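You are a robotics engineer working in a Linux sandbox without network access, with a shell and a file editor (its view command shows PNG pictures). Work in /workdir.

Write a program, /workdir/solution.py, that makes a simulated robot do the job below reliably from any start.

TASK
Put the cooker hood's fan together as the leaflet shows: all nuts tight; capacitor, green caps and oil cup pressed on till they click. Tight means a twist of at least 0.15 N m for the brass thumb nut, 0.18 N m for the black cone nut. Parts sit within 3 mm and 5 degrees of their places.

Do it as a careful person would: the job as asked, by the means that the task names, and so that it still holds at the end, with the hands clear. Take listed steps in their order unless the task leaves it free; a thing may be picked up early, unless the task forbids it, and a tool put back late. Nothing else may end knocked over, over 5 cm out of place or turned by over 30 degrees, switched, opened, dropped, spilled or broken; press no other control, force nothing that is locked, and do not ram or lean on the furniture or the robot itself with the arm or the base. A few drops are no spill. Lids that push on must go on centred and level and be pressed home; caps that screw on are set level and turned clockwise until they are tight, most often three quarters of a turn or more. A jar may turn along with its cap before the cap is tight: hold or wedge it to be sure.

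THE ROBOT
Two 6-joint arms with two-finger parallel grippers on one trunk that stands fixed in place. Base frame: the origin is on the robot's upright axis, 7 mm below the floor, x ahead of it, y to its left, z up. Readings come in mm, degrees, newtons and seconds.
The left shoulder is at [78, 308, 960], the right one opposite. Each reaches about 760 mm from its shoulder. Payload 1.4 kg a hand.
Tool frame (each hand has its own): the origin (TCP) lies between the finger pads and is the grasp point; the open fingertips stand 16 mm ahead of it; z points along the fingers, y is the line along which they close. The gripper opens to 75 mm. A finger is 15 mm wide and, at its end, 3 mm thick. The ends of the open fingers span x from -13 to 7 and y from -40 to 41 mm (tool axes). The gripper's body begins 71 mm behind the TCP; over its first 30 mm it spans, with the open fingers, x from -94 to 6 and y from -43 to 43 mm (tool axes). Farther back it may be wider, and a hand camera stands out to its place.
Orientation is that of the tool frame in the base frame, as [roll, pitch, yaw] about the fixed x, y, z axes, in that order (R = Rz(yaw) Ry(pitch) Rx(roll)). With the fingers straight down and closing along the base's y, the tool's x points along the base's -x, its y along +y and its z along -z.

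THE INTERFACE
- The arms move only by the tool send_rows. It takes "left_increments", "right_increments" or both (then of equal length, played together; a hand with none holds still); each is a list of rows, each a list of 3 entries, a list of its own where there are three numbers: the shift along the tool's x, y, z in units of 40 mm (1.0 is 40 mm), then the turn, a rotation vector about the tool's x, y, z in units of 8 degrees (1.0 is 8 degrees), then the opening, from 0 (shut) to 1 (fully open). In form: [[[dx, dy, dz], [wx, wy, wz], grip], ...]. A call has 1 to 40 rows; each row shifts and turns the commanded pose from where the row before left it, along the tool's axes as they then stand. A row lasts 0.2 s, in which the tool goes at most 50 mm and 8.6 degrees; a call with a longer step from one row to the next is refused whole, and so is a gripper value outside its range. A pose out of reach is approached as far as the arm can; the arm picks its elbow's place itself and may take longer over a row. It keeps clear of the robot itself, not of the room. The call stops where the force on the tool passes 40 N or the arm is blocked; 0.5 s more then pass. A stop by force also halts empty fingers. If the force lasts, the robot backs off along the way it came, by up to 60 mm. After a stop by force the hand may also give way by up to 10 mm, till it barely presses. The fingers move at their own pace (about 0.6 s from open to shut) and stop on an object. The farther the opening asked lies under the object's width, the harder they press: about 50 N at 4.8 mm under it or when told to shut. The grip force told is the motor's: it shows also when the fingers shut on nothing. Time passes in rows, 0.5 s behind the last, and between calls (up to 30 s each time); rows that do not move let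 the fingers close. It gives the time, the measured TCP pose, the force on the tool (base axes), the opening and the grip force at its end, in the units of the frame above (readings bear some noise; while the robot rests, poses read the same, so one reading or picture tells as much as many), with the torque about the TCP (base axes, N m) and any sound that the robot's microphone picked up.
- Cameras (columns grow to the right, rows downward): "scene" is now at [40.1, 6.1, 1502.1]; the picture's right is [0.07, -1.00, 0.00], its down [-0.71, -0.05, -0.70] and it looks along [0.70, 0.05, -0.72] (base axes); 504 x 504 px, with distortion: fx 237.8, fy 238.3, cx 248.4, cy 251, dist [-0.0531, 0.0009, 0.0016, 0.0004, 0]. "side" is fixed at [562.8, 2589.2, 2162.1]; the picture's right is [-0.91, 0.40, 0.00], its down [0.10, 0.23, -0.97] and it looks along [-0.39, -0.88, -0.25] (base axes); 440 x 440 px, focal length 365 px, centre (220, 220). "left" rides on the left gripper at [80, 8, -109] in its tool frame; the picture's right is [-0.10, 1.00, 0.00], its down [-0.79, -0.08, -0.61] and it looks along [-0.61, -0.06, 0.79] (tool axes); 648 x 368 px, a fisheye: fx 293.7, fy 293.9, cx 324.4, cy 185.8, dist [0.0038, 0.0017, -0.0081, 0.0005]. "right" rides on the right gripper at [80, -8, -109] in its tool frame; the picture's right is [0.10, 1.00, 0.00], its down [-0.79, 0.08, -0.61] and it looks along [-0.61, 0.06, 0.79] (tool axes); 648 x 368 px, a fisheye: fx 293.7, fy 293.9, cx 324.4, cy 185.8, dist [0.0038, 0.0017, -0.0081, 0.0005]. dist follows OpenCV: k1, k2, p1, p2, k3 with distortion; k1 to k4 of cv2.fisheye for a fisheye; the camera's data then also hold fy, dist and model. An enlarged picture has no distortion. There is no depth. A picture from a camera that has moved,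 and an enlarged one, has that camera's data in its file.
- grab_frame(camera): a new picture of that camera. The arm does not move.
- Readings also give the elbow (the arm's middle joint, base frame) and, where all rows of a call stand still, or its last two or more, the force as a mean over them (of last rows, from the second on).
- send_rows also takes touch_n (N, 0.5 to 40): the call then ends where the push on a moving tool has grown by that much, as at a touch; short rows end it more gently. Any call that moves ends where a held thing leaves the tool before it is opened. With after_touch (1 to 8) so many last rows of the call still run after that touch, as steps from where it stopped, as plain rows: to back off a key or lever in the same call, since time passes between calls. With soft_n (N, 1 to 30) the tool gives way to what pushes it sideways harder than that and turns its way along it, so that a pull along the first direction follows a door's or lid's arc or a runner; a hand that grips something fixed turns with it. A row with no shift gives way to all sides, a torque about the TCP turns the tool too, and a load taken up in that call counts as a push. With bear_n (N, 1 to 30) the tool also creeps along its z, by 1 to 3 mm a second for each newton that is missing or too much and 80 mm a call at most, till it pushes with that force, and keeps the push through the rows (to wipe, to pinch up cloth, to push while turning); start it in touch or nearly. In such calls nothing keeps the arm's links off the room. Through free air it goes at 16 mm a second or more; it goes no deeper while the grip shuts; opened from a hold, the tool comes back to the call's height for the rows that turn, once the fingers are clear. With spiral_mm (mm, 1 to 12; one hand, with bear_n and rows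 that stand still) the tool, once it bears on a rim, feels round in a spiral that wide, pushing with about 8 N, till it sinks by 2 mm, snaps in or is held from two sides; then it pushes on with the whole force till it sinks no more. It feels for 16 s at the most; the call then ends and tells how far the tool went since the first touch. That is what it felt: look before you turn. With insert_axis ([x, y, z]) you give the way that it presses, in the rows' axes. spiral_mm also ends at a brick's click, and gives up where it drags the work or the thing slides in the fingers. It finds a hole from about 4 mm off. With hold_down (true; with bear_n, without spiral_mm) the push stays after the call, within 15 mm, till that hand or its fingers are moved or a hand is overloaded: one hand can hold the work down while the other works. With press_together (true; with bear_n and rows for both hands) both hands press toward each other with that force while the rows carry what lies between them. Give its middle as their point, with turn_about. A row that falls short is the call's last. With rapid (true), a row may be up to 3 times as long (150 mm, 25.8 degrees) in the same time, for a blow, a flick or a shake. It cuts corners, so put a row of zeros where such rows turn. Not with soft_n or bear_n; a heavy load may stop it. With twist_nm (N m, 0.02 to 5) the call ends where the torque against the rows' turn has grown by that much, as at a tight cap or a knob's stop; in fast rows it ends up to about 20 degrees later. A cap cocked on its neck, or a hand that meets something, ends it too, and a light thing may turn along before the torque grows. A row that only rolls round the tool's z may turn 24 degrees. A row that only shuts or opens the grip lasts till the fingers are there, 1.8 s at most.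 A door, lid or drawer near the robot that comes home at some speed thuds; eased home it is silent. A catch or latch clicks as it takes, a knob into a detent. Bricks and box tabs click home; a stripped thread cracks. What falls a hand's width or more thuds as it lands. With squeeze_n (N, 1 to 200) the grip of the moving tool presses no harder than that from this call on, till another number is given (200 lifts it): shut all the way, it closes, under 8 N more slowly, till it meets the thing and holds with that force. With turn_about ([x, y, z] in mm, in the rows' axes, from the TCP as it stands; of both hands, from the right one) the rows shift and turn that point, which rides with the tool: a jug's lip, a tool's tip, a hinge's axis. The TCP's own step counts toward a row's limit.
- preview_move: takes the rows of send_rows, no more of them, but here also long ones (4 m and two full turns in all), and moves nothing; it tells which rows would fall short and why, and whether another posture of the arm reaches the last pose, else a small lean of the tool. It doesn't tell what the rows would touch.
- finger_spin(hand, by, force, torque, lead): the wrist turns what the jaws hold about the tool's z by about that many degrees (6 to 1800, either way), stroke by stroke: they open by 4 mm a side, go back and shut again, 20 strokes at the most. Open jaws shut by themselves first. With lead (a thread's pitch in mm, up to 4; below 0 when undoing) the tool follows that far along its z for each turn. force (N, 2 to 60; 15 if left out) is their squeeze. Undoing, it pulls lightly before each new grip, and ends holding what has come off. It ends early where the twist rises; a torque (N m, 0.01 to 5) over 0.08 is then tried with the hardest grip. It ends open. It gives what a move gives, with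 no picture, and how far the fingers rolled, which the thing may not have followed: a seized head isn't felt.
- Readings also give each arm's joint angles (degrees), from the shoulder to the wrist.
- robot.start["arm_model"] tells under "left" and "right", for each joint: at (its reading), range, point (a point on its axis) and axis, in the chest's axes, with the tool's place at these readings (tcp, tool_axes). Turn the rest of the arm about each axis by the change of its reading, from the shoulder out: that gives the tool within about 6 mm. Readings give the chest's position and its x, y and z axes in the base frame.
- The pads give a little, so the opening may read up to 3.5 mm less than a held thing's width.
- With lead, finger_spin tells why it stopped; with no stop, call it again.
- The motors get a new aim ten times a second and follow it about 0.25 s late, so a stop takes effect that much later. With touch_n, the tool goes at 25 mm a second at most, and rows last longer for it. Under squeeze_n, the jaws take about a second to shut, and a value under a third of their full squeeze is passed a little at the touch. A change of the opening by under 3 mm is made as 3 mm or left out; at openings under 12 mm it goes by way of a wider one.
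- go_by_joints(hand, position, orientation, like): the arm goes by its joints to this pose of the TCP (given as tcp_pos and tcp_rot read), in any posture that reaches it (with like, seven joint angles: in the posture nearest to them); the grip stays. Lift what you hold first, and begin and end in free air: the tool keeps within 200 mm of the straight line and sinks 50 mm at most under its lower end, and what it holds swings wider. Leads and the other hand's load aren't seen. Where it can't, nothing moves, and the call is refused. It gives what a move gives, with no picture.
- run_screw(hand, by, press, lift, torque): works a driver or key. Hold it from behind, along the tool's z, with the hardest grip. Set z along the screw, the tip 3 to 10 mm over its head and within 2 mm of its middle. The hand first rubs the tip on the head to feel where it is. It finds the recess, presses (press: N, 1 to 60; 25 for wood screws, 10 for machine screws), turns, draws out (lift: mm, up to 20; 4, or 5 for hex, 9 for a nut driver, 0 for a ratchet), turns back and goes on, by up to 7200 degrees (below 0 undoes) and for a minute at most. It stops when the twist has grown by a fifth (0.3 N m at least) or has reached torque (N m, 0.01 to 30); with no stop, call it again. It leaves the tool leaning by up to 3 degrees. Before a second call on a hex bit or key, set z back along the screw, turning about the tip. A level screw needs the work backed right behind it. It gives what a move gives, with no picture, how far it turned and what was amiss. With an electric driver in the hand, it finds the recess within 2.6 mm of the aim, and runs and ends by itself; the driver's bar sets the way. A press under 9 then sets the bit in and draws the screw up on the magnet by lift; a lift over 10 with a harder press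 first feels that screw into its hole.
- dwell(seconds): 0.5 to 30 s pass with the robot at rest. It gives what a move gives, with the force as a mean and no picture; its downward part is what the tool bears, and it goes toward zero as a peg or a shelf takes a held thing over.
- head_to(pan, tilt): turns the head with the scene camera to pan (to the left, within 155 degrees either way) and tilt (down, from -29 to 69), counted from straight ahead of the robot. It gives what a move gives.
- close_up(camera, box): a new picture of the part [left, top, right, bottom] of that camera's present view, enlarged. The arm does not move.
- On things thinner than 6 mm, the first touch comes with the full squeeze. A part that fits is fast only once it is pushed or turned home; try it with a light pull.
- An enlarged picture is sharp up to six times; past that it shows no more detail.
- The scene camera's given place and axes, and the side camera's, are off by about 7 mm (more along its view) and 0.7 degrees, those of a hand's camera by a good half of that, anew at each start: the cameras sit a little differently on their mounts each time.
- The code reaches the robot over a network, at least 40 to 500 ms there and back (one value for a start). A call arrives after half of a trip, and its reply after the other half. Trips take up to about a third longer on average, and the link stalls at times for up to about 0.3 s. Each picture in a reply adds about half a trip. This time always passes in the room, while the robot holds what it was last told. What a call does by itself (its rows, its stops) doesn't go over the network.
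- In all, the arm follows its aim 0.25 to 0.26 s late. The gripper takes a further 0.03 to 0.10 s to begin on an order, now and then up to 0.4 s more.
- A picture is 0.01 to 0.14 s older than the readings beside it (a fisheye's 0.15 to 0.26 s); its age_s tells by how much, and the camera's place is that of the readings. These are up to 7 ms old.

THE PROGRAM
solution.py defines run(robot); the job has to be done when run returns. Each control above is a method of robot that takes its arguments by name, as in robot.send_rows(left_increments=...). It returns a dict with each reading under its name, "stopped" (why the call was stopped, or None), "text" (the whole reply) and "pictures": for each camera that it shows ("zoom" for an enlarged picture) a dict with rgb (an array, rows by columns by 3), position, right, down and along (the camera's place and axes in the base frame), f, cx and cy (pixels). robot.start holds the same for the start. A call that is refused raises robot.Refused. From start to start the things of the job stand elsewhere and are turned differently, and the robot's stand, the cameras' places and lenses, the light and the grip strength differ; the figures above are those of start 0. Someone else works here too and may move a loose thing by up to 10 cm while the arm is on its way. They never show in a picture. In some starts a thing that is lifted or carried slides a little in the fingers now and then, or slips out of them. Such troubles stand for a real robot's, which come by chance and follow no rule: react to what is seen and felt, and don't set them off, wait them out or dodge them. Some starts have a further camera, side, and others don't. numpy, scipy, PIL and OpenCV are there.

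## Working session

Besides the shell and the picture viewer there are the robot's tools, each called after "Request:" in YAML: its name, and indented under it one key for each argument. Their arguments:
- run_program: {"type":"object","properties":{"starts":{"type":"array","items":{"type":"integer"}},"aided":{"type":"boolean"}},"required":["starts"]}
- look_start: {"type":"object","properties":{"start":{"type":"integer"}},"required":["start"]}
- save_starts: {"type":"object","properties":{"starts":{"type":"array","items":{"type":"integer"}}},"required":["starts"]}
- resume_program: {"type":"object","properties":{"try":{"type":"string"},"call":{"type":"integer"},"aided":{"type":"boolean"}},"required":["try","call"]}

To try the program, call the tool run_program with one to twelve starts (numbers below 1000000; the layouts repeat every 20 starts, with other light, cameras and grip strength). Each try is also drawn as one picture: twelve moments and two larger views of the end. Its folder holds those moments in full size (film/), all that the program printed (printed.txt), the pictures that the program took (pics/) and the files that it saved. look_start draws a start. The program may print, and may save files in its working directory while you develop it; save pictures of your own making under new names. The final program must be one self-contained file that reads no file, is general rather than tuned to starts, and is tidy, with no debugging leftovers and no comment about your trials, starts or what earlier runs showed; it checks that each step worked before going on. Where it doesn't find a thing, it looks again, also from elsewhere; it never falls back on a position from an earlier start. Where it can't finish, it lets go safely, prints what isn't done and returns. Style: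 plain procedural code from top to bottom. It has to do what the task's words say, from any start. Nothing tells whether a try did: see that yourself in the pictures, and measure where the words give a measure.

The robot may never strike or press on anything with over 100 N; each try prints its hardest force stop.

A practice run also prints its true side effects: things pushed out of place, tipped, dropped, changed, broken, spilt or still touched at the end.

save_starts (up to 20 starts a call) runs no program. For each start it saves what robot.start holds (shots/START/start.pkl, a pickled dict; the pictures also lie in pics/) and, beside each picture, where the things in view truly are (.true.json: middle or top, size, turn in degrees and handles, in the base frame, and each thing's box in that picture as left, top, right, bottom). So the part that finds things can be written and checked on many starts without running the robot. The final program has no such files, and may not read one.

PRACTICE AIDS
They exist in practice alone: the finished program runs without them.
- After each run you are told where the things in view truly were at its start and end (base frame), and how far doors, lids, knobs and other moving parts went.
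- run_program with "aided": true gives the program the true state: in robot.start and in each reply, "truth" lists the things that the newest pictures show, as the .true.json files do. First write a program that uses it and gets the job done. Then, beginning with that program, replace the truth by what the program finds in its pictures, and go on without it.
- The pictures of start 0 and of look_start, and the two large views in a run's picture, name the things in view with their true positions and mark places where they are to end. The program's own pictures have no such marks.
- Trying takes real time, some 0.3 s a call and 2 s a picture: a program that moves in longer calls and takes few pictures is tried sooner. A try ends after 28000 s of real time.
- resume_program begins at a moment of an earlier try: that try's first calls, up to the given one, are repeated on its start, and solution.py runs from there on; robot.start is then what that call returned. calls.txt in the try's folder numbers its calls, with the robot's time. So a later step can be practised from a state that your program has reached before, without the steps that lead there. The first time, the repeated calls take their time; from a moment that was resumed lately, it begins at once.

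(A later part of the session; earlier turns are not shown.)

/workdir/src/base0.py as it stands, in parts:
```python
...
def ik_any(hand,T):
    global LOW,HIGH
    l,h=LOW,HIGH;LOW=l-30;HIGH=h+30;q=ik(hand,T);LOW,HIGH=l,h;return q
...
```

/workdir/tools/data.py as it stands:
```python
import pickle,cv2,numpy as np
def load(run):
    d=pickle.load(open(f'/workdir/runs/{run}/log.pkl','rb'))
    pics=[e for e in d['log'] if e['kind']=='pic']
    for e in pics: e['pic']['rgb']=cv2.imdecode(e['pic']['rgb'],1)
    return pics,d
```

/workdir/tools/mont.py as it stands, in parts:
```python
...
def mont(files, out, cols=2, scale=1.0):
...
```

```bash
cd /workdir && cat > tools/t8.py <<'EOF'
import sys;sys.path[:0]=['/workdir/src','/workdir/tools']
from vis0 import *
from data import load
np.set_printoptions(precision=2,suppress=True,linewidth=200)
P,d=load('010_start0');rec=pickle.load(open('runs/010_start0/rec.pkl','rb'));h='right'
q0=rec[-1][1];k=0;last=-1
for j,qc,q,T,F,M,c in rec:
    s=''
    if j in(0,3,4):
        e=P[k];k+=1;g=cv2.cvtColor(e['pic']['rgb'],cv2.COLOR_RGB2GRAY).astype(np.float32)
        if j!=last:acc=np.zeros(2);g0=g
        acc+=cv2.phaseCorrelate(g0.copy(),g.copy(),cv2.createHanningWindow((648,648),5))[0];g0=g
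        s=acc
    if j!=last:print('joint',j+1);p0=T[:3,3]
    last=j
    print('%.2f q %.2f ik %.2f'%(qc[j]-q0[j],q[j]-q0[j],(ik_any(h,T)-q0)[j]),T[:3,3]-p0,s)
EOF
python3 tools/t8.py > tmp/o.txt; pr -2 -t -w 170 tmp/o.txt
```

```text
joint 1										     -1.40 q -0.42 ik -0.59 [-0.1 -0.4 -8.8]
0.10 q 0.06 ik 0.03 [0. 0. 0.] [ 0. -0.]					     -1.20 q -0.42 ik -0.42 [-0.3 -1.4 -9.7]
0.20 q 0.06 ik 0.05 [0.9 0.8 0.6] [ 0.37 -8.07]					     -1.00 q -0.42 ik -0.43 [-0.3 -1.4 -9.9]
0.30 q 0.06 ik 0.06 [0.8 0.9 0.4] [ 0.4	 -6.99]					     -0.80 q -0.42 ik -0.46 [ -0.3  -1.5 -10. ]
0.40 q 0.06 ik 0.08 [1.4 1.5 0. ] [ 0.51 -8.2 ]					     -0.60 q -0.52 ik -0.49 [ -0.5  -1.3 -10.1]
0.50 q 0.06 ik 0.06 [2.6 2.  0.4] [  0.66 -19.35]				     -0.40 q -0.42 ik -0.46 [ -0.7  -0.9 -10. ]
0.60 q 0.06 ik 0.07 [2.8 2.2 0.4] [  0.76 -21.83]				     -0.20 q -0.42 ik -0.50 [-0.8 -1.  -9.8]
0.70 q 0.26 ik 0.23 [2.	 3.5 0.2] [ -9.13 -24.32]				     0.00 q -0.42 ik -0.51 [ -0.7  -1.1 -10.2]
0.80 q 0.36 ik 0.42 [1.8 5.4 0.4] [-16.75 -32.66]				     joint 3
0.70 q 0.36 ik 0.41 [1.8 5.3 0.5] [-16.75 -32.69]				     0.20 q 2.02 ik 1.81 [0. 0. 0.]
0.60 q 0.36 ik 0.40 [1.9 5.3 0.4] [-16.73 -32.7 ]				     0.40 q 2.12 ik 2.18 [-0.1	0.   0. ]
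0.50 q 0.36 ik 0.35 [2.1 4.9 0.5] [-16.74 -32.67]				     0.60 q 2.02 ik 1.85 [-0.2	0.2  0. ]
0.40 q 0.26 ik 0.29 [2.6 4.6 0.4] [-16.75 -32.74]				     0.80 q 2.22 ik 2.09 [-0.3 -0.2 -0.1]
0.30 q 0.36 ik 0.35 [2.5 4.8 0.5] [-16.75 -32.76]				     1.00 q 2.42 ik 2.39 [-0.6 -0.9 -1.7]
0.20 q 0.26 ik 0.28 [2.8 4.3 0.5] [-16.76 -32.74]				     1.20 q 2.72 ik 2.61 [-0.8 -1.1 -1.8]
0.10 q 0.26 ik 0.26 [2.8 4.  0.7] [-16.76 -32.76]				     1.40 q 2.42 ik 2.44 [-0.9 -0.5 -1.8]
0.00 q 0.16 ik 0.15 [3.4 3.2 0.3] [-16.71 -32.78]				     1.60 q 2.52 ik 2.54 [-0.9 -0.7 -1.9]
-0.10 q 0.16 ik 0.12 [3.5 3.  0.3] [-16.73 -32.79]				     1.80 q 2.42 ik 2.23 [-0.9 -0.7 -1.9]
-0.20 q 0.06 ik 0.09 [3.7 2.8 0.2] [-16.8  -32.82]				     2.00 q 2.92 ik 2.76 [-1.7 -1.6 -3.1]
-0.30 q 0.06 ik 0.07 [4.  2.8 0.4] [-16.76 -32.85]				     1.80 q 2.82 ik 2.68 [-1.7 -1.4 -3.1]
-0.40 q 0.06 ik 0.06 [4.1 2.7 0.4] [-16.81 -32.84]				     1.60 q 2.52 ik 2.46 [-1.5 -1.1 -3.1]
-0.50 q -0.04 ik 0.00 [4.3 2.2 0.4] [-12.81 -32.71]				     1.40 q 2.72 ik 2.90 [-1.6 -1.3 -3.1]
-0.60 q -0.04 ik -0.12 [4.7 1.2 0.4] [ -8.63 -32.65]				     1.20 q 2.92 ik 2.99 [-1.7 -1.4 -3.1]
-0.70 q -0.14 ik -0.21 [5.2 0.5 0.3] [ -3.81 -32.47]				     1.00 q 2.82 ik 2.87 [-1.8 -1.  -3. ]
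-0.80 q -0.24 ik -0.24 [5.6 0.1 0.6] [	1.37 -32.34]				     0.80 q 2.52 ik 2.63 [-1.5 -0.9 -2.9]
-0.70 q -0.24 ik -0.27 [5.6 0.1 0.5] [	1.4  -32.39]				     0.60 q 1.82 ik 1.93 [0.5 0.7 0.9]
-0.60 q -0.24 ik -0.23 [5.6 0.2 0.5] [	1.38 -32.36]				     0.40 q 1.82 ik 1.85 [0.6 0.6 1.1]
-0.50 q -0.24 ik -0.21 [5.5 0.3 0.6] [	1.38 -32.38]				     0.20 q 1.82 ik 1.85 [0.6 0.6 1.1]
-0.40 q -0.14 ik -0.13 [5.  0.9 0.4] [	1.38 -32.36]				     0.00 q 1.82 ik 1.79 [0.6 0.6 1.3]
-0.30 q -0.14 ik -0.15 [6.2 1.8 1.3] [	2.13 -48.84]				     -0.20 q 1.72 ik 1.82 [0.9 0.8 1.4]
-0.20 q -0.14 ik -0.13 [6.1 2.	1.4] [	2.16 -48.82]				     -0.40 q 1.72 ik 1.73 [1.1 0.5 1.7]
-0.10 q -0.04 ik -0.09 [5.9 2.3 1.4] [	2.16 -48.85]				     -0.60 q 1.72 ik 1.72 [1.2 0.3 1.8]
0.00 q -0.04 ik 0.01 [5.6 3.2 1.5] [  2.17 -48.86]				     -0.80 q 0.52 ik 0.37 [4.8 3.  8.3]
joint 2										     -1.00 q 0.52 ik 0.64 [4.7 3.2 8.4]
0.20 q -1.12 ik -1.15 [0. 0. 0.]						     -1.20 q 0.52 ik 0.62 [4.7 3.1 8.6]
0.40 q -1.02 ik -1.10 [ 0.4 -0.9 -0.7]						     -1.40 q 0.02 ik -0.17 [ 6.	  4.2 11.3]
0.60 q -1.02 ik -1.10 [ 0.3 -0.7 -0.9]						     -1.60 q 0.02 ik 0.10 [ 6.	 4.1 11.6]
0.80 q -0.92 ik -0.94 [ 0.  -0.2 -1.4]						     -1.80 q 0.02 ik 0.11 [ 6.	 4.  11.7]
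1.00 q -0.92 ik -0.84 [ 0.3 -0.1 -1.7]						     -2.00 q 0.02 ik 0.06 [ 6.3	 3.7 11.7]
1.20 q -0.72 ik -0.82 [ 0.2 -0.2 -3.2]						     -1.80 q 0.02 ik 0.08 [ 6.3	 3.9 11.4]
1.40 q -0.72 ik -0.66 [ 0.2 -0.2 -3.4]						     -1.60 q 0.02 ik 0.12 [ 5.9	 4.3 11.5]
1.60 q -0.62 ik -0.69 [ 0.1  0.	 -4.1]						     -1.40 q 0.02 ik -0.08 [ 5.9  4.3 11.1]
1.80 q -0.62 ik -0.58 [ 0.6  0.2 -5.8]						     -1.20 q 0.02 ik -0.18 [ 6.3  3.7 11.4]
2.00 q 0.28 ik 0.32 [  0.2  -0.1 -14. ]						     -1.00 q 0.02 ik -0.15 [ 6.6  3.6 10.9]
1.80 q 0.78 ik 0.85 [  0.5  -0.5 -17.2]						     -0.80 q 0.12 ik 0.34 [ 5.6	 3.7 10.1]
1.60 q 0.78 ik 0.88 [  0.3  -0.1 -17.1]						     -0.60 q 0.92 ik 0.92 [3.8 2.5 6. ]
1.40 q 0.68 ik 0.68 [  0.2  -0.1 -16.9]						     -0.40 q 0.92 ik 0.88 [3.9 2.3 6.2]
1.20 q 0.68 ik 0.69 [  0.2   0.	 -17.2]						     -0.20 q 0.92 ik 0.95 [3.7 2.5 6.1]
1.00 q 0.78 ik 0.70 [  0.5  -0.4 -17.3]						     0.00 q 0.92 ik 0.71 [3.4 2.8 6. ]
0.80 q 0.68 ik 0.72 [  0.4  -0.2 -17. ]						     joint 4
0.60 q 0.78 ik 0.75 [  0.4   0.	 -17.3]						     0.20 q -0.40 ik -0.47 [0. 0. 0.] [-0.  0.]
0.40 q 0.68 ik 0.73 [  0.5  -0.3 -17.1]						     0.40 q -0.30 ik -0.44 [ 0.2 -0.1  0. ] [0.02 0.  ]
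0.20 q 0.68 ik 0.75 [  0.6  -0.4 -16.9]						     0.60 q -0.30 ik -0.17 [0.	0.1 0.1] [ 0.11 -0.03]
0.00 q 0.68 ik 0.80 [  0.6  -0.1 -17.2]						     0.80 q -0.30 ik -0.14 [-0.1  0.1  0.3] [-0.03  0.03]
-0.20 q 0.68 ik 0.78 [	0.5  -0.1 -16.9]					     1.00 q -0.30 ik -0.19 [0.	0.  0.1] [-0.01	 0.05]
-0.40 q 0.68 ik 0.79 [	0.5  -0.1 -16.8]					     1.20 q -0.30 ik -0.19 [0.	0.  0.1] [-0.01	 0.07]
-0.60 q 0.68 ik 0.79 [	0.4   0.1 -17. ]					     1.40 q 0.20 ik 0.13 [-1.5 -1.2 -0.3] [-0.43 15.98]
-0.80 q 0.68 ik 0.63 [	0.4   0.1 -16.8]					     1.60 q 0.10 ik 0.10 [-1.6 -1.1 -0.4] [-0.48 16.07]
-1.00 q 0.68 ik 0.63 [	0.5  -0.1 -16.5]					     1.80 q 0.70 ik 0.74 [-3.8 -2.2 -0.9] [-1.52 34.42]
-1.20 q 0.68 ik 0.61 [	0.7  -0.5 -16.4]					     2.00 q 0.70 ik 0.70 [-3.7 -2.4 -1. ] [-1.53 34.38]
-1.40 q 0.58 ik 0.63 [	0.8   0.  -15.5]					     1.80 q 0.70 ik 0.76 [-3.6 -2.5 -0.8] [-1.53 34.41]
-1.60 q 0.58 ik 0.62 [	0.8  -0.1 -15.4]					     1.60 q 0.70 ik 0.53 [-3.5 -2.7 -0.7] [-1.55 34.37]
-1.80 q 0.48 ik 0.65 [	1.   -0.3 -15.2]					     1.40 q 0.70 ik 0.49 [-3.5 -2.6 -0.9] [-1.52 34.39]
-2.00 q -0.42 ik -0.40 [ 1.2  0.3 -6.5]						     1.20 q 0.70 ik 0.49 [-3.4 -2.6 -1. ] [-1.53 34.38]
-1.80 q -0.52 ik -0.34 [ 1.1  0.1 -7.1]						     1.00 q 0.70 ik 0.57 [-3.4 -2.6 -0.7] [-1.56 34.33]
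-1.60 q -0.42 ik -0.58 [ 0.  -0.5 -8.7]						     0.80 q 0.70 ik 0.53 [-3.6 -2.1 -1. ] [-1.59 34.38]
0.60 q 0.70 ik 0.54 [-3.6 -2.2 -0.9] [-1.57 34.36]				     -0.80 q 0.22 ik 0.18 [ 0.3 -0.9  0. ] [18.99  0.99]
0.40 q 0.70 ik 0.60 [-3.6 -2.3 -0.6] [-1.56 34.33]				     -0.96 q 0.02 ik 0.08 [ 0.2 -0.6  0. ] [14.51  0.76]
0.20 q 0.40 ik 0.35 [-2.6 -1.8 -0.9] [-0.97 26.19]				     -1.12 q -0.08 ik -0.11 [-0.1  0.	0.1] [9.6  0.43]
0.00 q 0.40 ik 0.35 [-2.6 -1.8 -0.9] [-0.95 26.14]				     -1.28 q -0.28 ik -0.21 [-0.3  0.3	0.1] [4.75 0.15]
-0.20 q 0.40 ik 0.15 [-2.3 -2.1 -0.8] [-0.96 25.55]				     -1.44 q -0.38 ik -0.41 [-0.6  0.8 -0.1] [ 0.54 -0.12]
-0.40 q 0.40 ik 0.19 [-2.5 -1.7 -0.7] [-0.97 25.55]				     -1.60 q -0.58 ik -0.51 [-0.7  1.  -0.1] [-4.11 -0.48]
-0.60 q -0.40 ik -0.38 [0.1 0.2 0.1] [ 0.13 -0.74]				     -1.44 q -0.58 ik -0.51 [-0.8  1.1 -0.1] [-4.12 -0.48]
-0.80 q -0.30 ik -0.31 [0.2 0.2 0.3] [ 0.17 -0.82]				     -1.28 q -0.58 ik -0.64 [-0.6  0.8 -0.2] [-4.46 -0.43]
-1.00 q -0.70 ik -0.60 [1.3 0.7 0.7] [	0.68 -11.83]				     -1.12 q -0.58 ik -0.64 [-0.6  0.8 -0.2] [-4.42 -0.45]
-1.20 q -0.70 ik -0.58 [1.3 0.8 0.7] [	0.7  -11.84]				     -0.96 q -0.58 ik -0.51 [-0.7  1.1 -0.2] [-4.4  -0.48]
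-1.40 q -0.70 ik -0.68 [1.7 0.8 0.9] [	0.79 -14.54]				     -0.80 q -0.58 ik -0.53 [-0.6  0.8 -0.3] [-4.47 -0.44]
-1.60 q -1.70 ik -1.84 [4.7 3.4 1.6] [	2.75 -48.95]				     -0.64 q -0.58 ik -0.53 [-0.6  0.8 -0.3] [-4.45 -0.47]
-1.80 q -1.70 ik -1.57 [4.7 3.3 1.7] [	2.74 -48.96]				     -0.48 q -0.48 ik -0.42 [-0.5  0.7 -0.1] [-4.48 -0.44]
-2.00 q -1.90 ik -1.93 [5.  3.8 1.7] [	2.96 -53.36]				     -0.32 q -0.48 ik -0.42 [-0.5  0.7 -0.1] [-4.42 -0.47]
-1.80 q -1.80 ik -1.89 [5.1 3.7 1.8] [	2.96 -53.4 ]				     -0.16 q -0.48 ik -0.42 [-0.4  0.6 -0.1] [-4.44 -0.46]
-1.60 q -1.90 ik -2.00 [5.1 3.4 1.6] [	2.97 -53.39]				     0.00 q -0.48 ik -0.42 [-0.4  0.6 -0.1] [-4.37 -0.48]
-1.40 q -1.90 ik -2.00 [5.1 3.4 1.6] [	3.   -53.39]				     joint 6
-1.20 q -1.90 ik -1.86 [4.9 2.9 0.7] [	2.88 -45.8 ]				     0.20 q 0.59 ik 0.58 [0. 0. 0.]
-1.00 q -1.80 ik -1.87 [4.6 3.3 0.7] [	2.86 -45.74]				     0.40 q 0.59 ik 0.60 [-0.1	0.1  0.1]
-0.80 q -1.80 ik -1.87 [4.6 3.3 0.7] [	2.91 -45.79]				     0.60 q 0.59 ik 0.60 [-0.1	0.1  0.1]
-0.60 q -1.80 ik -1.86 [4.5 3.2 0.9] [	2.85 -45.74]				     0.80 q 0.59 ik 0.60 [-0.1	0.1  0.1]
-0.40 q -1.80 ik -1.93 [4.6 3.1 0.6] [	2.92 -45.82]				     1.00 q 0.69 ik 0.64 [ 0.1	0.  -0.2]
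-0.20 q -1.80 ik -1.93 [4.6 3.1 0.6] [	2.86 -45.78]				     1.20 q 0.69 ik 0.70 [-0.3	0.4 -0.2]
0.00 q -1.30 ik -1.33 [3.  1.8 0.4] [  1.69 -26.39]				     1.40 q 0.69 ik 0.70 [-0.3	0.4 -0.2]
joint 5										     1.60 q 0.89 ik 0.83 [-0.4	0.7 -0.2]
0.16 q -0.28 ik -0.35 [0. 0. 0.] [0. 0.]					     1.40 q 0.89 ik 0.88 [-0.2	0.3 -0.2]
0.32 q -0.28 ik -0.35 [ 0.1 -0.1  0. ] [-0.05  0.03]				     1.20 q 0.89 ik 0.87 [-0.2	0.2 -0.2]
0.48 q -0.18 ik -0.15 [-0.1  0.2  0.2] [-0.03  0.01]				     1.00 q 0.79 ik 0.81 [-0.2	0.3  0. ]
0.64 q -0.18 ik -0.12 [ 0.  -0.1  0.2] [-0.03 -0.02]				     0.80 q 0.79 ik 0.81 [-0.2	0.3  0. ]
0.80 q -0.18 ik -0.13 [ 0.1 -0.2  0.2] [-0.04  0.04]				     0.60 q 0.79 ik 0.81 [-0.2	0.3  0. ]
0.96 q 0.02 ik -0.02 [ 0.2 -0.3	 0.1] [4.62 0.29]				     0.40 q 0.69 ik 0.72 [ 0.2 -0.2  0. ]
1.12 q 0.02 ik -0.05 [ 0.5 -0.8	 0.1] [4.61 0.28]				     0.20 q 0.69 ik 0.72 [ 0.2 -0.2  0. ]
1.28 q 0.52 ik 0.58 [ 1.3 -1.7	0. ] [21.73  1.29]				     0.00 q 0.69 ik 0.72 [ 0.2 -0.2  0. ]
1.44 q 0.62 ik 0.57 [ 1.3 -1.8	0. ] [21.86  1.19]				     -0.20 q 0.69 ik 0.72 [ 0.2 -0.2  0. ]
1.60 q 0.62 ik 0.56 [ 1.4 -2.2	0. ] [21.89  1.19]				     -0.40 q 0.49 ik 0.43 [ 0.	 0.1 -0.2]
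1.44 q 0.62 ik 0.57 [ 1.2 -2.	0. ] [21.89  1.19]				     -0.60 q 0.29 ik 0.30 [ 0.3 -0.4  0. ]
1.28 q 0.62 ik 0.57 [ 1.2 -2.	0. ] [21.84  1.22]				     -0.80 q 0.29 ik 0.35 [ 0.1	 0.  -0.1]
1.12 q 0.52 ik 0.56 [ 1.3 -2.1	0.1] [22.31  1.22]				     -1.00 q -0.01 ik 0.00 [ 0.	  0.  -0.1]
0.96 q 0.52 ik 0.47 [ 1.  -1.7	0.2] [22.3   1.19]				     -1.20 q -0.01 ik 0.00 [ 0.	  0.  -0.1]
0.80 q 0.52 ik 0.49 [ 0.8 -1.5	0.2] [22.31  1.2 ]				     -1.40 q -0.31 ik -0.35 [ 0.2 -0.2	0.1]
0.64 q 0.52 ik 0.49 [ 0.8 -1.5	0.2] [22.3   1.13]				     -1.60 q -0.31 ik -0.35 [ 0.2 -0.2	0.1]
0.48 q 0.52 ik 0.45 [ 0.7 -1.3	0.3] [22.31  1.15]				     -1.40 q -0.31 ik -0.35 [ 0.2 -0.2	0.1]
0.32 q 0.42 ik 0.39 [ 0.7 -1.2	0. ] [22.28  1.17]				     -1.20 q -0.31 ik -0.35 [ 0.2 -0.2	0.1]
0.16 q 0.42 ik 0.39 [ 0.7 -1.2	0. ] [22.3   1.15]				     -1.00 q -0.31 ik -0.30 [ 0.4 -0.6	0.1]
0.00 q 0.32 ik 0.35 [ 0.5 -1.	0. ] [22.3   1.19]				     -0.80 q -0.31 ik -0.30 [ 0.4 -0.6	0.2]
-0.16 q 0.32 ik 0.35 [ 0.5 -1.	 0. ] [22.32  1.19]				     -0.60 q -0.21 ik -0.28 [ 0.3 -0.4	0.2]
-0.32 q 0.32 ik 0.35 [ 0.5 -1.	 0. ] [22.3   1.14]				     -0.40 q -0.21 ik -0.28 [ 0.3 -0.4	0.2]
-0.48 q 0.22 ik 0.17 [ 0.5 -1.1	 0. ] [19.    0.99]				     -0.20 q -0.21 ik -0.28 [ 0.3 -0.4	0.2]
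-0.64 q 0.22 ik 0.17 [ 0.5 -1.1	 0. ] [19.03  0.99]				     0.00 q -0.21 ik -0.28 [ 0.3 -0.4  0.2]
```

```bash
cd /workdir
cat tools/platefit.py tools/t4.py tools/bundle.py tools/t6.py
```

```text
import sys;sys.path[:0]=['/workdir/tools','/workdir/src']
from data import *;from mont import mont;from vis0 import *
np.set_printoptions(precision=2,suppress=True,linewidth=160)
PP=dict(th=10,bot=2,hx=116,hy=111,oy=0,pr=100,pa=20,prad=5,ph=116,tr=3,top=130,sr=62,srad=3,sh=36,sx0=70,sx1=110,sy0=-98.3,sy1=-71.7,sz=20,wall=4)
def plate(p,counts=None):
    c=[]
    for a in(p['pa'],180-p['pa'],270):
        c+=turned([(p['prad'],p['th']),(p['prad'],p['ph']),(p['tr'],p['ph']),(p['tr'],p['top']-1),(p['tr']-1,p['top']),(0,p['top'])],*(rz(a)@[p['pr'],0,0])[:2])
    for a in(90,210,330):
        c+=turned([(p['srad'],p['th']),(p['srad'],p['sh']-1),(p['srad']-1,p['sh']),(0,p['sh'])],*(rz(a)@[p['sr'],0,0])[:2])
    x0,x1,y0,y1,z,w,t=[p[k] for k in('sx0','sx1','sy0','sy1','sz','wall','th')]
    b=[block([-p['hx'],-p['hy']+p['oy'],p['bot']],[p['hx'],p['hy']+p['oy'],t]),block([x0,y0,t],[x1,y0+w,z]),block([x0,y1-w,t],[x1,y1,z]),block([x0,y0,t],[x0+w,y1,z]),block([x1-w,y0,t],[x1,y1,z])]
    return shape(c,b,4,counts=counts)
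if __name__=='__main__':
    sh=plate(PP);out={};ims=[]
    for run in('004_start0','004_start3','004_start5','004_start11'):
        P,d=load(run);t=d['truth'][0];W=pose(rz(t['yaw']),[*t['centre'][:2],t['foot_top_z'][0]]);sc=[]
        for i,e in enumerate(P):
            v=make_view(e);M0=inv(v['T'])@W;best=[]
            for roll in(-4,-2,0,2,4):
                for dz in(-8,0,8):best.append(slide(sh,v,pose(rz(roll),[0,0,dz])@M0,90))
            best.sort(key=lambda b:-b[1]);M,s,_=max((fit(sh,v,b[0]) for b in best[:3]),key=lambda r:r[1])
            out[run,i]=(M,s);sc.append(s)
            if i in(1,20):ims.append(draw(v,[(sh,M)]))
        print(run,np.array(sc))
    pickle.dump(out,open('/workdir/tmp/platefit.pkl','wb'));mont(ims[:6],'/workdir/tmp/a.png',3,.9)
from calib0 import *
CAL=pickle.load(open('/workdir/tmp/cal.pkl','rb'));P,d=load('005_start0')
def ring(p,c=None):return shape(turned([(p['hole'],0),(p['r'],0),(p['r'],p['h']),(p['hole'],p['h']),(p['hole'],0)]),step=1.5,counts=c)
def cap(p,c=None):return shape(turned([(0,0),(p['r'],0),(p['r'],p['z1']),(p['r2'],p['h']),(0,p['h'])]),step=1.5,counts=c)
def nut(p,c=None):return shape(turned([(p['hole'],0),(7,0),(7,p['z0']),(p['r'],p['z0']),(p['r'],p['z1']),(p['r2'],18),(p['hole'],18),(p['hole'],0)]),step=1.5,counts=c)
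def box(p,c=None):return shape([],[block([-p['a'],-p['b'],0],[p['a'],p['b'],p['h']])],step=1.5,counts=c)
def guard(p,c=None):return shape(turned([(p['r1'],p['z0']),(p['r'],p['z0']),(p['r'],p['z1']),(p['r1'],p['z1']),(p['r2'],p['z2']),(p['r2'],p['z3']),(p['r3'],p['z3']),(p['r3'],p['z4']),(p['r4'],p['h']),(0,p['h'])]),counts=c)
def imp(p,c=None):return shape(turned([(0,0),(p['r'],0),(p['r'],p['z0']),(p['r'],p['z1']),(p['r'],p['h']),(p['r1'],p['h']),(p['r1'],p['z1'])])+turned([(p['r2'],p['z0']),(p['r2'],p['z2']),(p['hole'],p['z2'])]),counts=c)
def motor(p,c=None):
    C=turned([(p['r'],0),(p['r'],p['z1']),(p['r1'],p['z2']),(p['rs'],p['z2']),(p['rs'],p['z3']),(p['rt'],p['z3']),(p['rt'],p['h']-1),(p['rt']-1,p['h']),(0,p['h'])]);B=[]
    for a in(90,210,330):C+=turned([(p['hole'],0),(p['re'],0),(p['re'],p['t']),(p['hole'],p['t']),(p['hole'],0)],*(rz(a)@[p['R'],0,0])[:2]);B.append(block([15,-p['w'],0],[56,p['w'],p['t']],a))
    return shape(C,B,2,counts=c)
def housing(p,c=None):
    C=turned([(p['r'],0),(p['r'],p['z1']),(p['r1'],p['z1']),(p['r1'],p['h']),(p['r2'],p['h']),(p['r2'],p['z0'])]);B=[block([-p['dw'],60,p['dz']],[p['dw'],p['dy'],p['dt']])]
    for a in(20,160,270):C+=turned([(p['hole'],p['e0']),(p['re'],p['e0']),(p['re'],p['e1']),(p['hole'],p['e1']),(p['hole'],p['e0'])],*(rz(a)@[p['R'],0,0])[:2]);B.append(block([70,-p['w'],p['e0']],[94,p['w'],p['e1']],a))
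    return shape(C,B,3,counts=c)
J=[('mount',ring,dict(hole=3.5,r=10,h=12),[48,49,50],[396,344,757],0),('spacer',ring,dict(hole=4.4,r=9,h=12),[12,13,14],[420,-320,757],0),('cap',cap,dict(r=8,z1=16.5,r2=6.5,h=18),[45,46,47],[638,298,757],0),
('nut',nut,dict(hole=3.3,z0=8,r=11.5,z1=17,r2=10.5),[57,58,59],[380,442,757],0),('cup',cap,dict(r=20,z1=21.5,r2=17.5,h=24),[3,4,5],None,0),('box',box,dict(a=16,b=15,h=18),[15,16,17],None,None),
('guard',guard,dict(r=55,z0=10,z1=14,r1=45,r2=22,z2=24,z3=28,r3=15,z4=41,r4=14,h=42),range(6,12),[686,-360,757],0),
('imp',imp,dict(r=64,z0=3,z1=39,h=42,r1=52,r2=11,z2=18,hole=4.3),range(24,30),[618,-148,757],0),
('motor',motor,dict(r=22,z1=32,r1=20,z2=34,rs=4,z3=65,rt=3,h=73,hole=4,re=11,t=4,R=62,w=8),range(18,24),np.array([473,-179,757])-rz(-84)@[0,15.5,0],-84),
('housing',housing,dict(r=75,z1=110,r1=53,h=122,r2=49,z0=106,dw=25,dy=108,dz=60,dt=110,hole=4,re=10.5,e0=106,e1=110,R=100,w=7),range(51,57),[526,424,757],-84)]
ims=[]
for name,mk,p,ids,X,yaw in J:
    ents=[P[i] for i in ids];Ms=[];sh=mk(p);Cs=[]
    for e in ents:
        v=make_view(e);C=cam(e['hand'],CAL['004_start0',e['hand']],*qs(e));Cs.append(C)
        if X is None:
            u=np.array({'cup':[88,75],'box':[78,108]}[name])*648/196;dd=C[:3,:3]@np.r_[(u-v['c'])/v['f'],1];X=C[:3,3]+dd*(767-C[2,3])/dd[2]-[0,0,10]
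        M=max((slide(sh,v,inv(C)@pose(rz(y),X),50) for y in([yaw] if yaw is not None else range(40,130,3))),key=lambda r:r[1])[0];Ms.append(fit(sh,v,M,(5,3,2))[0])
    print(name,end=' ');p=bundle(mk,p,[k for k in p if k not in(('R',) if 'R' in p else ('r','a'))],ents,Ms,(5,4,3,3,2,2,1.5,1.2,1,1,.8,.8),prior=1)
    Ws=np.array([log(C@M) for C,M in zip(Cs,Ms)]);print('   at',Ws[:,:3].mean(0),Ws[:,:3].std(0),'dist',np.mean([M[2,3] for M in Ms]).round())
    v=make_view(ents[1]);sh=mk(p);u=outline(sh,v,Ms[1])[2];im=draw(v,[(sh,Ms[1])],2);c=(u.min(0)+u.max(0));h=np.ptp(u,axis=0).max()*1.1
    ims.append(cv2.resize(cv2.getRectSubPix(im,(int(2*h),int(2*h)),tuple(c)),(360,360),interpolation=cv2.INTER_AREA))
mont(ims,'/workdir/tmp/a.png',5)
import sys;sys.path[:0]=['/workdir/tools','/workdir/src']
from data import *;from mont import mont;from vis0 import *
np.set_printoptions(precision=2,suppress=True,linewidth=160)
def bundle(maker,p,free,ents,Ms,sigmas=(2,1.5,1.2,1,.8,.8),lens=None,prior=3.):
    """joint fit of shape parameters and one free pose per view (Schur); lens: dict key->[df,dcx,dcy]"""
    p=dict(p);counts=maker(p)['counts'];keys=list(lens) if lens else [];nf=len(free);n_=nf+3*len(keys)
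    for sg in sigmas:
        sh=maker(p,counts);shs=[maker({**p,k:p[k]+.01},counts) for k in free];H=np.diag([1/prior**2]*nf+[1/.02**2,1/.02**2,1/.02**2]*len(keys));g=np.zeros(n_);back=[];sc=[]
        for i,e in enumerate(ents):
            v=make_view(e)
            if lens:l=lens[e['key']];v['c']=v['c']+v['f']*l[1:];v['f']*=1+l[0]
            Ms[i],s,(idx,U,n,wt)=fit(sh,v,Ms[i],(sg,));M=Ms[i];eye=inv(M)[:3,3];P=all_edges(sh,eye)[0][idx];X=apply(M,P);u=project(v,X);sc.append(s)
            res=((U-u)*n).sum(1);G=np.c_[n,-(n*X[:,:2]).sum(1)/X[:,2]]*(v['f']/X[:,2:])@M[:3,:3];c=sh['P'].mean(0);J=np.c_[G,np.cross(P-c,G)]
            A=np.zeros((len(P),n_))
            for k,s2 in enumerate(shs):A[:,k]=((all_edges(s2,eye)[0][idx]-P)*G).sum(1)/.01
            if lens:k=nf+3*keys.index(e['key']);A[:,k]=((u-v['c'])*n).sum(1);A[:,k+1:k+3]=n*v['f']
            w=wt[:,None]/sg**2;Hi=inv(J.T@(J*w)+np.diag([1/15**2]*3+[1/.15**2]*3));B=A.T@(J*w);b=(J*w).T@res
            H+=A.T@(A*w)-B@Hi@B.T;g+=(A*w).T@res-B@Hi@b;back.append((Hi,B,b,c))
        x=np.linalg.solve(H,g)*1.3
        for k,d in zip(free,x):p[k]+=d
        for j,k in enumerate(keys):lens[k]=lens[k]+x[nf+3*j:nf+3*j+3]
        for i,(Hi,B,b,c) in enumerate(back):Ms[i]=nudge(Ms[i],Hi@(b-B.T@x),c)
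    print(round(np.mean(sc),3),{k:round(float(v),2) for k,v in p.items()})
    return p
from calib0 import *
import vis0
vis0.finger_pts=lambda w:[]
RUNS=['007_start%d'%s for s in(0,3,4,5,7,8,10,12,14,16,18,19)]
FP=dict(bx=-6.5,cx=-45,ax=5,a2x=7,ay=2.5,ex=7.5,ey=7.5,ez=-10,fx=10,fy=24,dx=10.5,dz=-56,tz=16)
def fingers(p,w,counts=None):
    L=[]
    for s in(1,-1):
        f=lambda x,y,z:(x,s*(w/2+y),z)
        L+=[(f(p['bx'],0,p['tz']),f(p['cx'],0,-40)),(f(p['bx']+1,0,p['tz']),f(p['ax']-1,0,p['tz'])),(f(p['ax'],.2,p['tz']),f(p['ax'],1,p['tz'])),(f(p['ax'],1,p['tz']),f(p['ax'],1.8,p['tz'])),
            (f(p['a2x'],p['ay'],13),f(p['ex'],p['ey'],p['ez'])),(f(p['ex'],p['ey'],p['ez']),f(p['fx'],p['fy'],-45)),(f(p['dx']-2,0,p['dz']),f(-15,0,p['dz']))]
    return shape([],[],1.5,L,counts)
ents=[e for r in RUNS for e in load(r)[0] if e['tag']=='fingers'];V=[make_view(e) for e in ents];Ms=[]
for i in range(0,len(ents),3):
    e=ents[i+2];sh=fingers(FP,e['w']);M0=inv(CAM[e['hand']]);best=None
    for dz in range(-24,25,3):
        M=pose(np.eye(3),[0,0,dz])@M0;M2,s=slide(sh,V[i+2],M,70)
        if best is None or s>best[1]:best=(pose(M0[:3,:3],M2[:3,3]),s)
    Ms.append(fit(sh,V[i+2],best[0],(8,6,4,3))[0]);Ms[-1][:3,:3]=M0[:3,:3]
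p=dict(FP);free=[k for k in p if k!='tz'];counts=fingers(p,0)['counts']
for sg in(6,5,4,3,3,2,2,1.5,1.5,1,1,1):
    H=np.eye(len(free))/4;g=np.zeros(len(free));back=[];sc=[]
    for j,M in enumerate(Ms):
        M0=inv(CAM[ents[3*j]['hand']]);x0=log(inv(M0)@M);x0[3:]=np.radians(x0[3:]);Pr=np.diag([1/5**2]*3+[1/.002**2]*3);HH=Pr.copy();b=-Pr@x0;B=0;s_=[]
        for i in range(3*j+1,3*j+3):
            v=V[i];w=ents[i]['w'];sh=fingers(p,w,counts);idx,P,u,n=outline(sh,v,M);off,ww=edges_near(v,u,n,int(3*sg)+1);pp=ww*np.exp(-.5*(off/sg)**2);t=pp.sum(1);res=(pp*off).sum(1)/(t+1e-9);wt=(t/(t+.25))[:,None]/sg**2;s_.append(pp.max(1).mean())
            X=apply(M,P);G=np.c_[n,-(n*X[:,:2]).sum(1)/X[:,2]]*(v['f']/X[:,2:])@M[:3,:3];J=np.c_[G,np.cross(P,G)]
            A=np.array([((fingers({**p,k:p[k]+.01},w,counts)['P'][idx]-P)*G).sum(1)/.01 for k in free]).T
            HH+=J.T@(J*wt);b=b+(J*wt).T@res;B=B+A.T@(J*wt);H+=A.T@(A*wt);g+=(A*wt).T@res
        Hi=inv(HH);H-=B@Hi@B.T;g-=B@Hi@b;back.append((Hi,B,b));sc.append(np.mean(s_))
    x=np.linalg.solve(H,g)
    for k,d in zip(free,x):p[k]+=d
    for j,(Hi,B,b) in enumerate(back):Ms[j]=nudge(Ms[j],Hi@(b-B.T@x),np.zeros(3))
print({k:round(float(v),2) for k,v in p.items()},np.array(sc))
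O=np.array([log(inv(CAM[ents[3*j]['hand']])@inv(M)) for j,M in enumerate(Ms)]);print(O[:8],O.mean(0),O.std(0))
mont([draw(V[i],[(fingers(p,ents[i]['w']),Ms[i//3])]) for i in(2,4,8)],'/workdir/tmp/a.png',3,.8)
```

```bash
cd /workdir && cat tools/mont.py && cat > tools/t9.py <<'EOF'
from calib0 import *
P,d=load('005_start0')
print([(i,e['tag']) for i,e in enumerate(P)])
mont([P[i]['pic']['rgb'][...,::-1] for i in (1,4,7,16,19,25,28,52,55,58,46,49)],'/workdir/tmp/a.png',4,.6)
EOF
cd tools && python3 t9.py
```

```text
import sys, cv2, numpy as np
def mont(files, out, cols=2, scale=1.0):
    ims=[cv2.imread(f) if isinstance(f,str) else f for f in files]
    h=max(i.shape[0] for i in ims); w=max(i.shape[1] for i in ims)
    rows=(len(ims)+cols-1)//cols
    M=np.zeros((rows*h,cols*w,3),np.uint8)
    for k,i in enumerate(ims):
        M[(k//cols)*h:(k//cols)*h+i.shape[0],(k%cols)*w:(k%cols)*w+i.shape[1]]=i
    if scale!=1: M=cv2.resize(M,None,fx=scale,fy=scale,interpolation=cv2.INTER_CUBIC if scale>1 else cv2.INTER_AREA)
    cv2.imwrite(out,M)
if __name__=='__main__':
    mont(sys.argv[4:],sys.argv[1],int(sys.argv[2]),float(sys.argv[3]))
[(0, 'black cone nut'), (1, 'black cone nut'), (2, 'black cone nut'), (3, 'cup'), (4, 'cup'), (5, 'cup'), (6, 'grease guard'), (7, 'grease guard'), (8, 'grease guard'), (9, 'grease guard'), (10, 'grease guard'), (11, 'grease guard'), (12, 'white shaft spacer'), (13, 'white shaft spacer'), (14, 'white shaft spacer'), (15, 'cap'), (16, 'cap'), (17, 'cap'), (18, 'fan motor'), (19, 'fan motor'), (20, 'fan motor'), (21, 'fan motor'), (22, 'fan motor'), (23, 'fan motor'), (24, 'fan impeller'), (25, 'fan impeller'), (26, 'fan impeller'), (27, 'fan impeller'), (28, 'fan impeller'), (29, 'fan impeller'), (30, 'socket'), (31, 'socket'), (32, 'socket'),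 (33, 'post'), (34, 'post'), (35, 'post'), (36, 'stud'), (37, 'stud'), (38, 'stud'), (39, 'green push cap'), (40, 'green push cap'), (41, 'green push cap'), (42, 'rubber mount'), (43, 'rubber mount'), (44, 'rubber mount'), (45, 'green push cap'), (46, 'green push cap'), (47, 'green push cap'), (48, 'rubber mount'), (49, 'rubber mount'), (50, 'rubber mount'), (51, 'fan housing'), (52, 'fan housing'), (53, 'fan housing'), (54, 'fan housing'), (55, 'fan housing'), (56, 'fan housing'), (57, 'brass thumb nut'), (58, 'brass thumb nut'), (59, 'brass thumb nut'), (60, 'brass thumb nut'), (61, 'brass thumb nut'), (62, 'brass thumb nut')]
```

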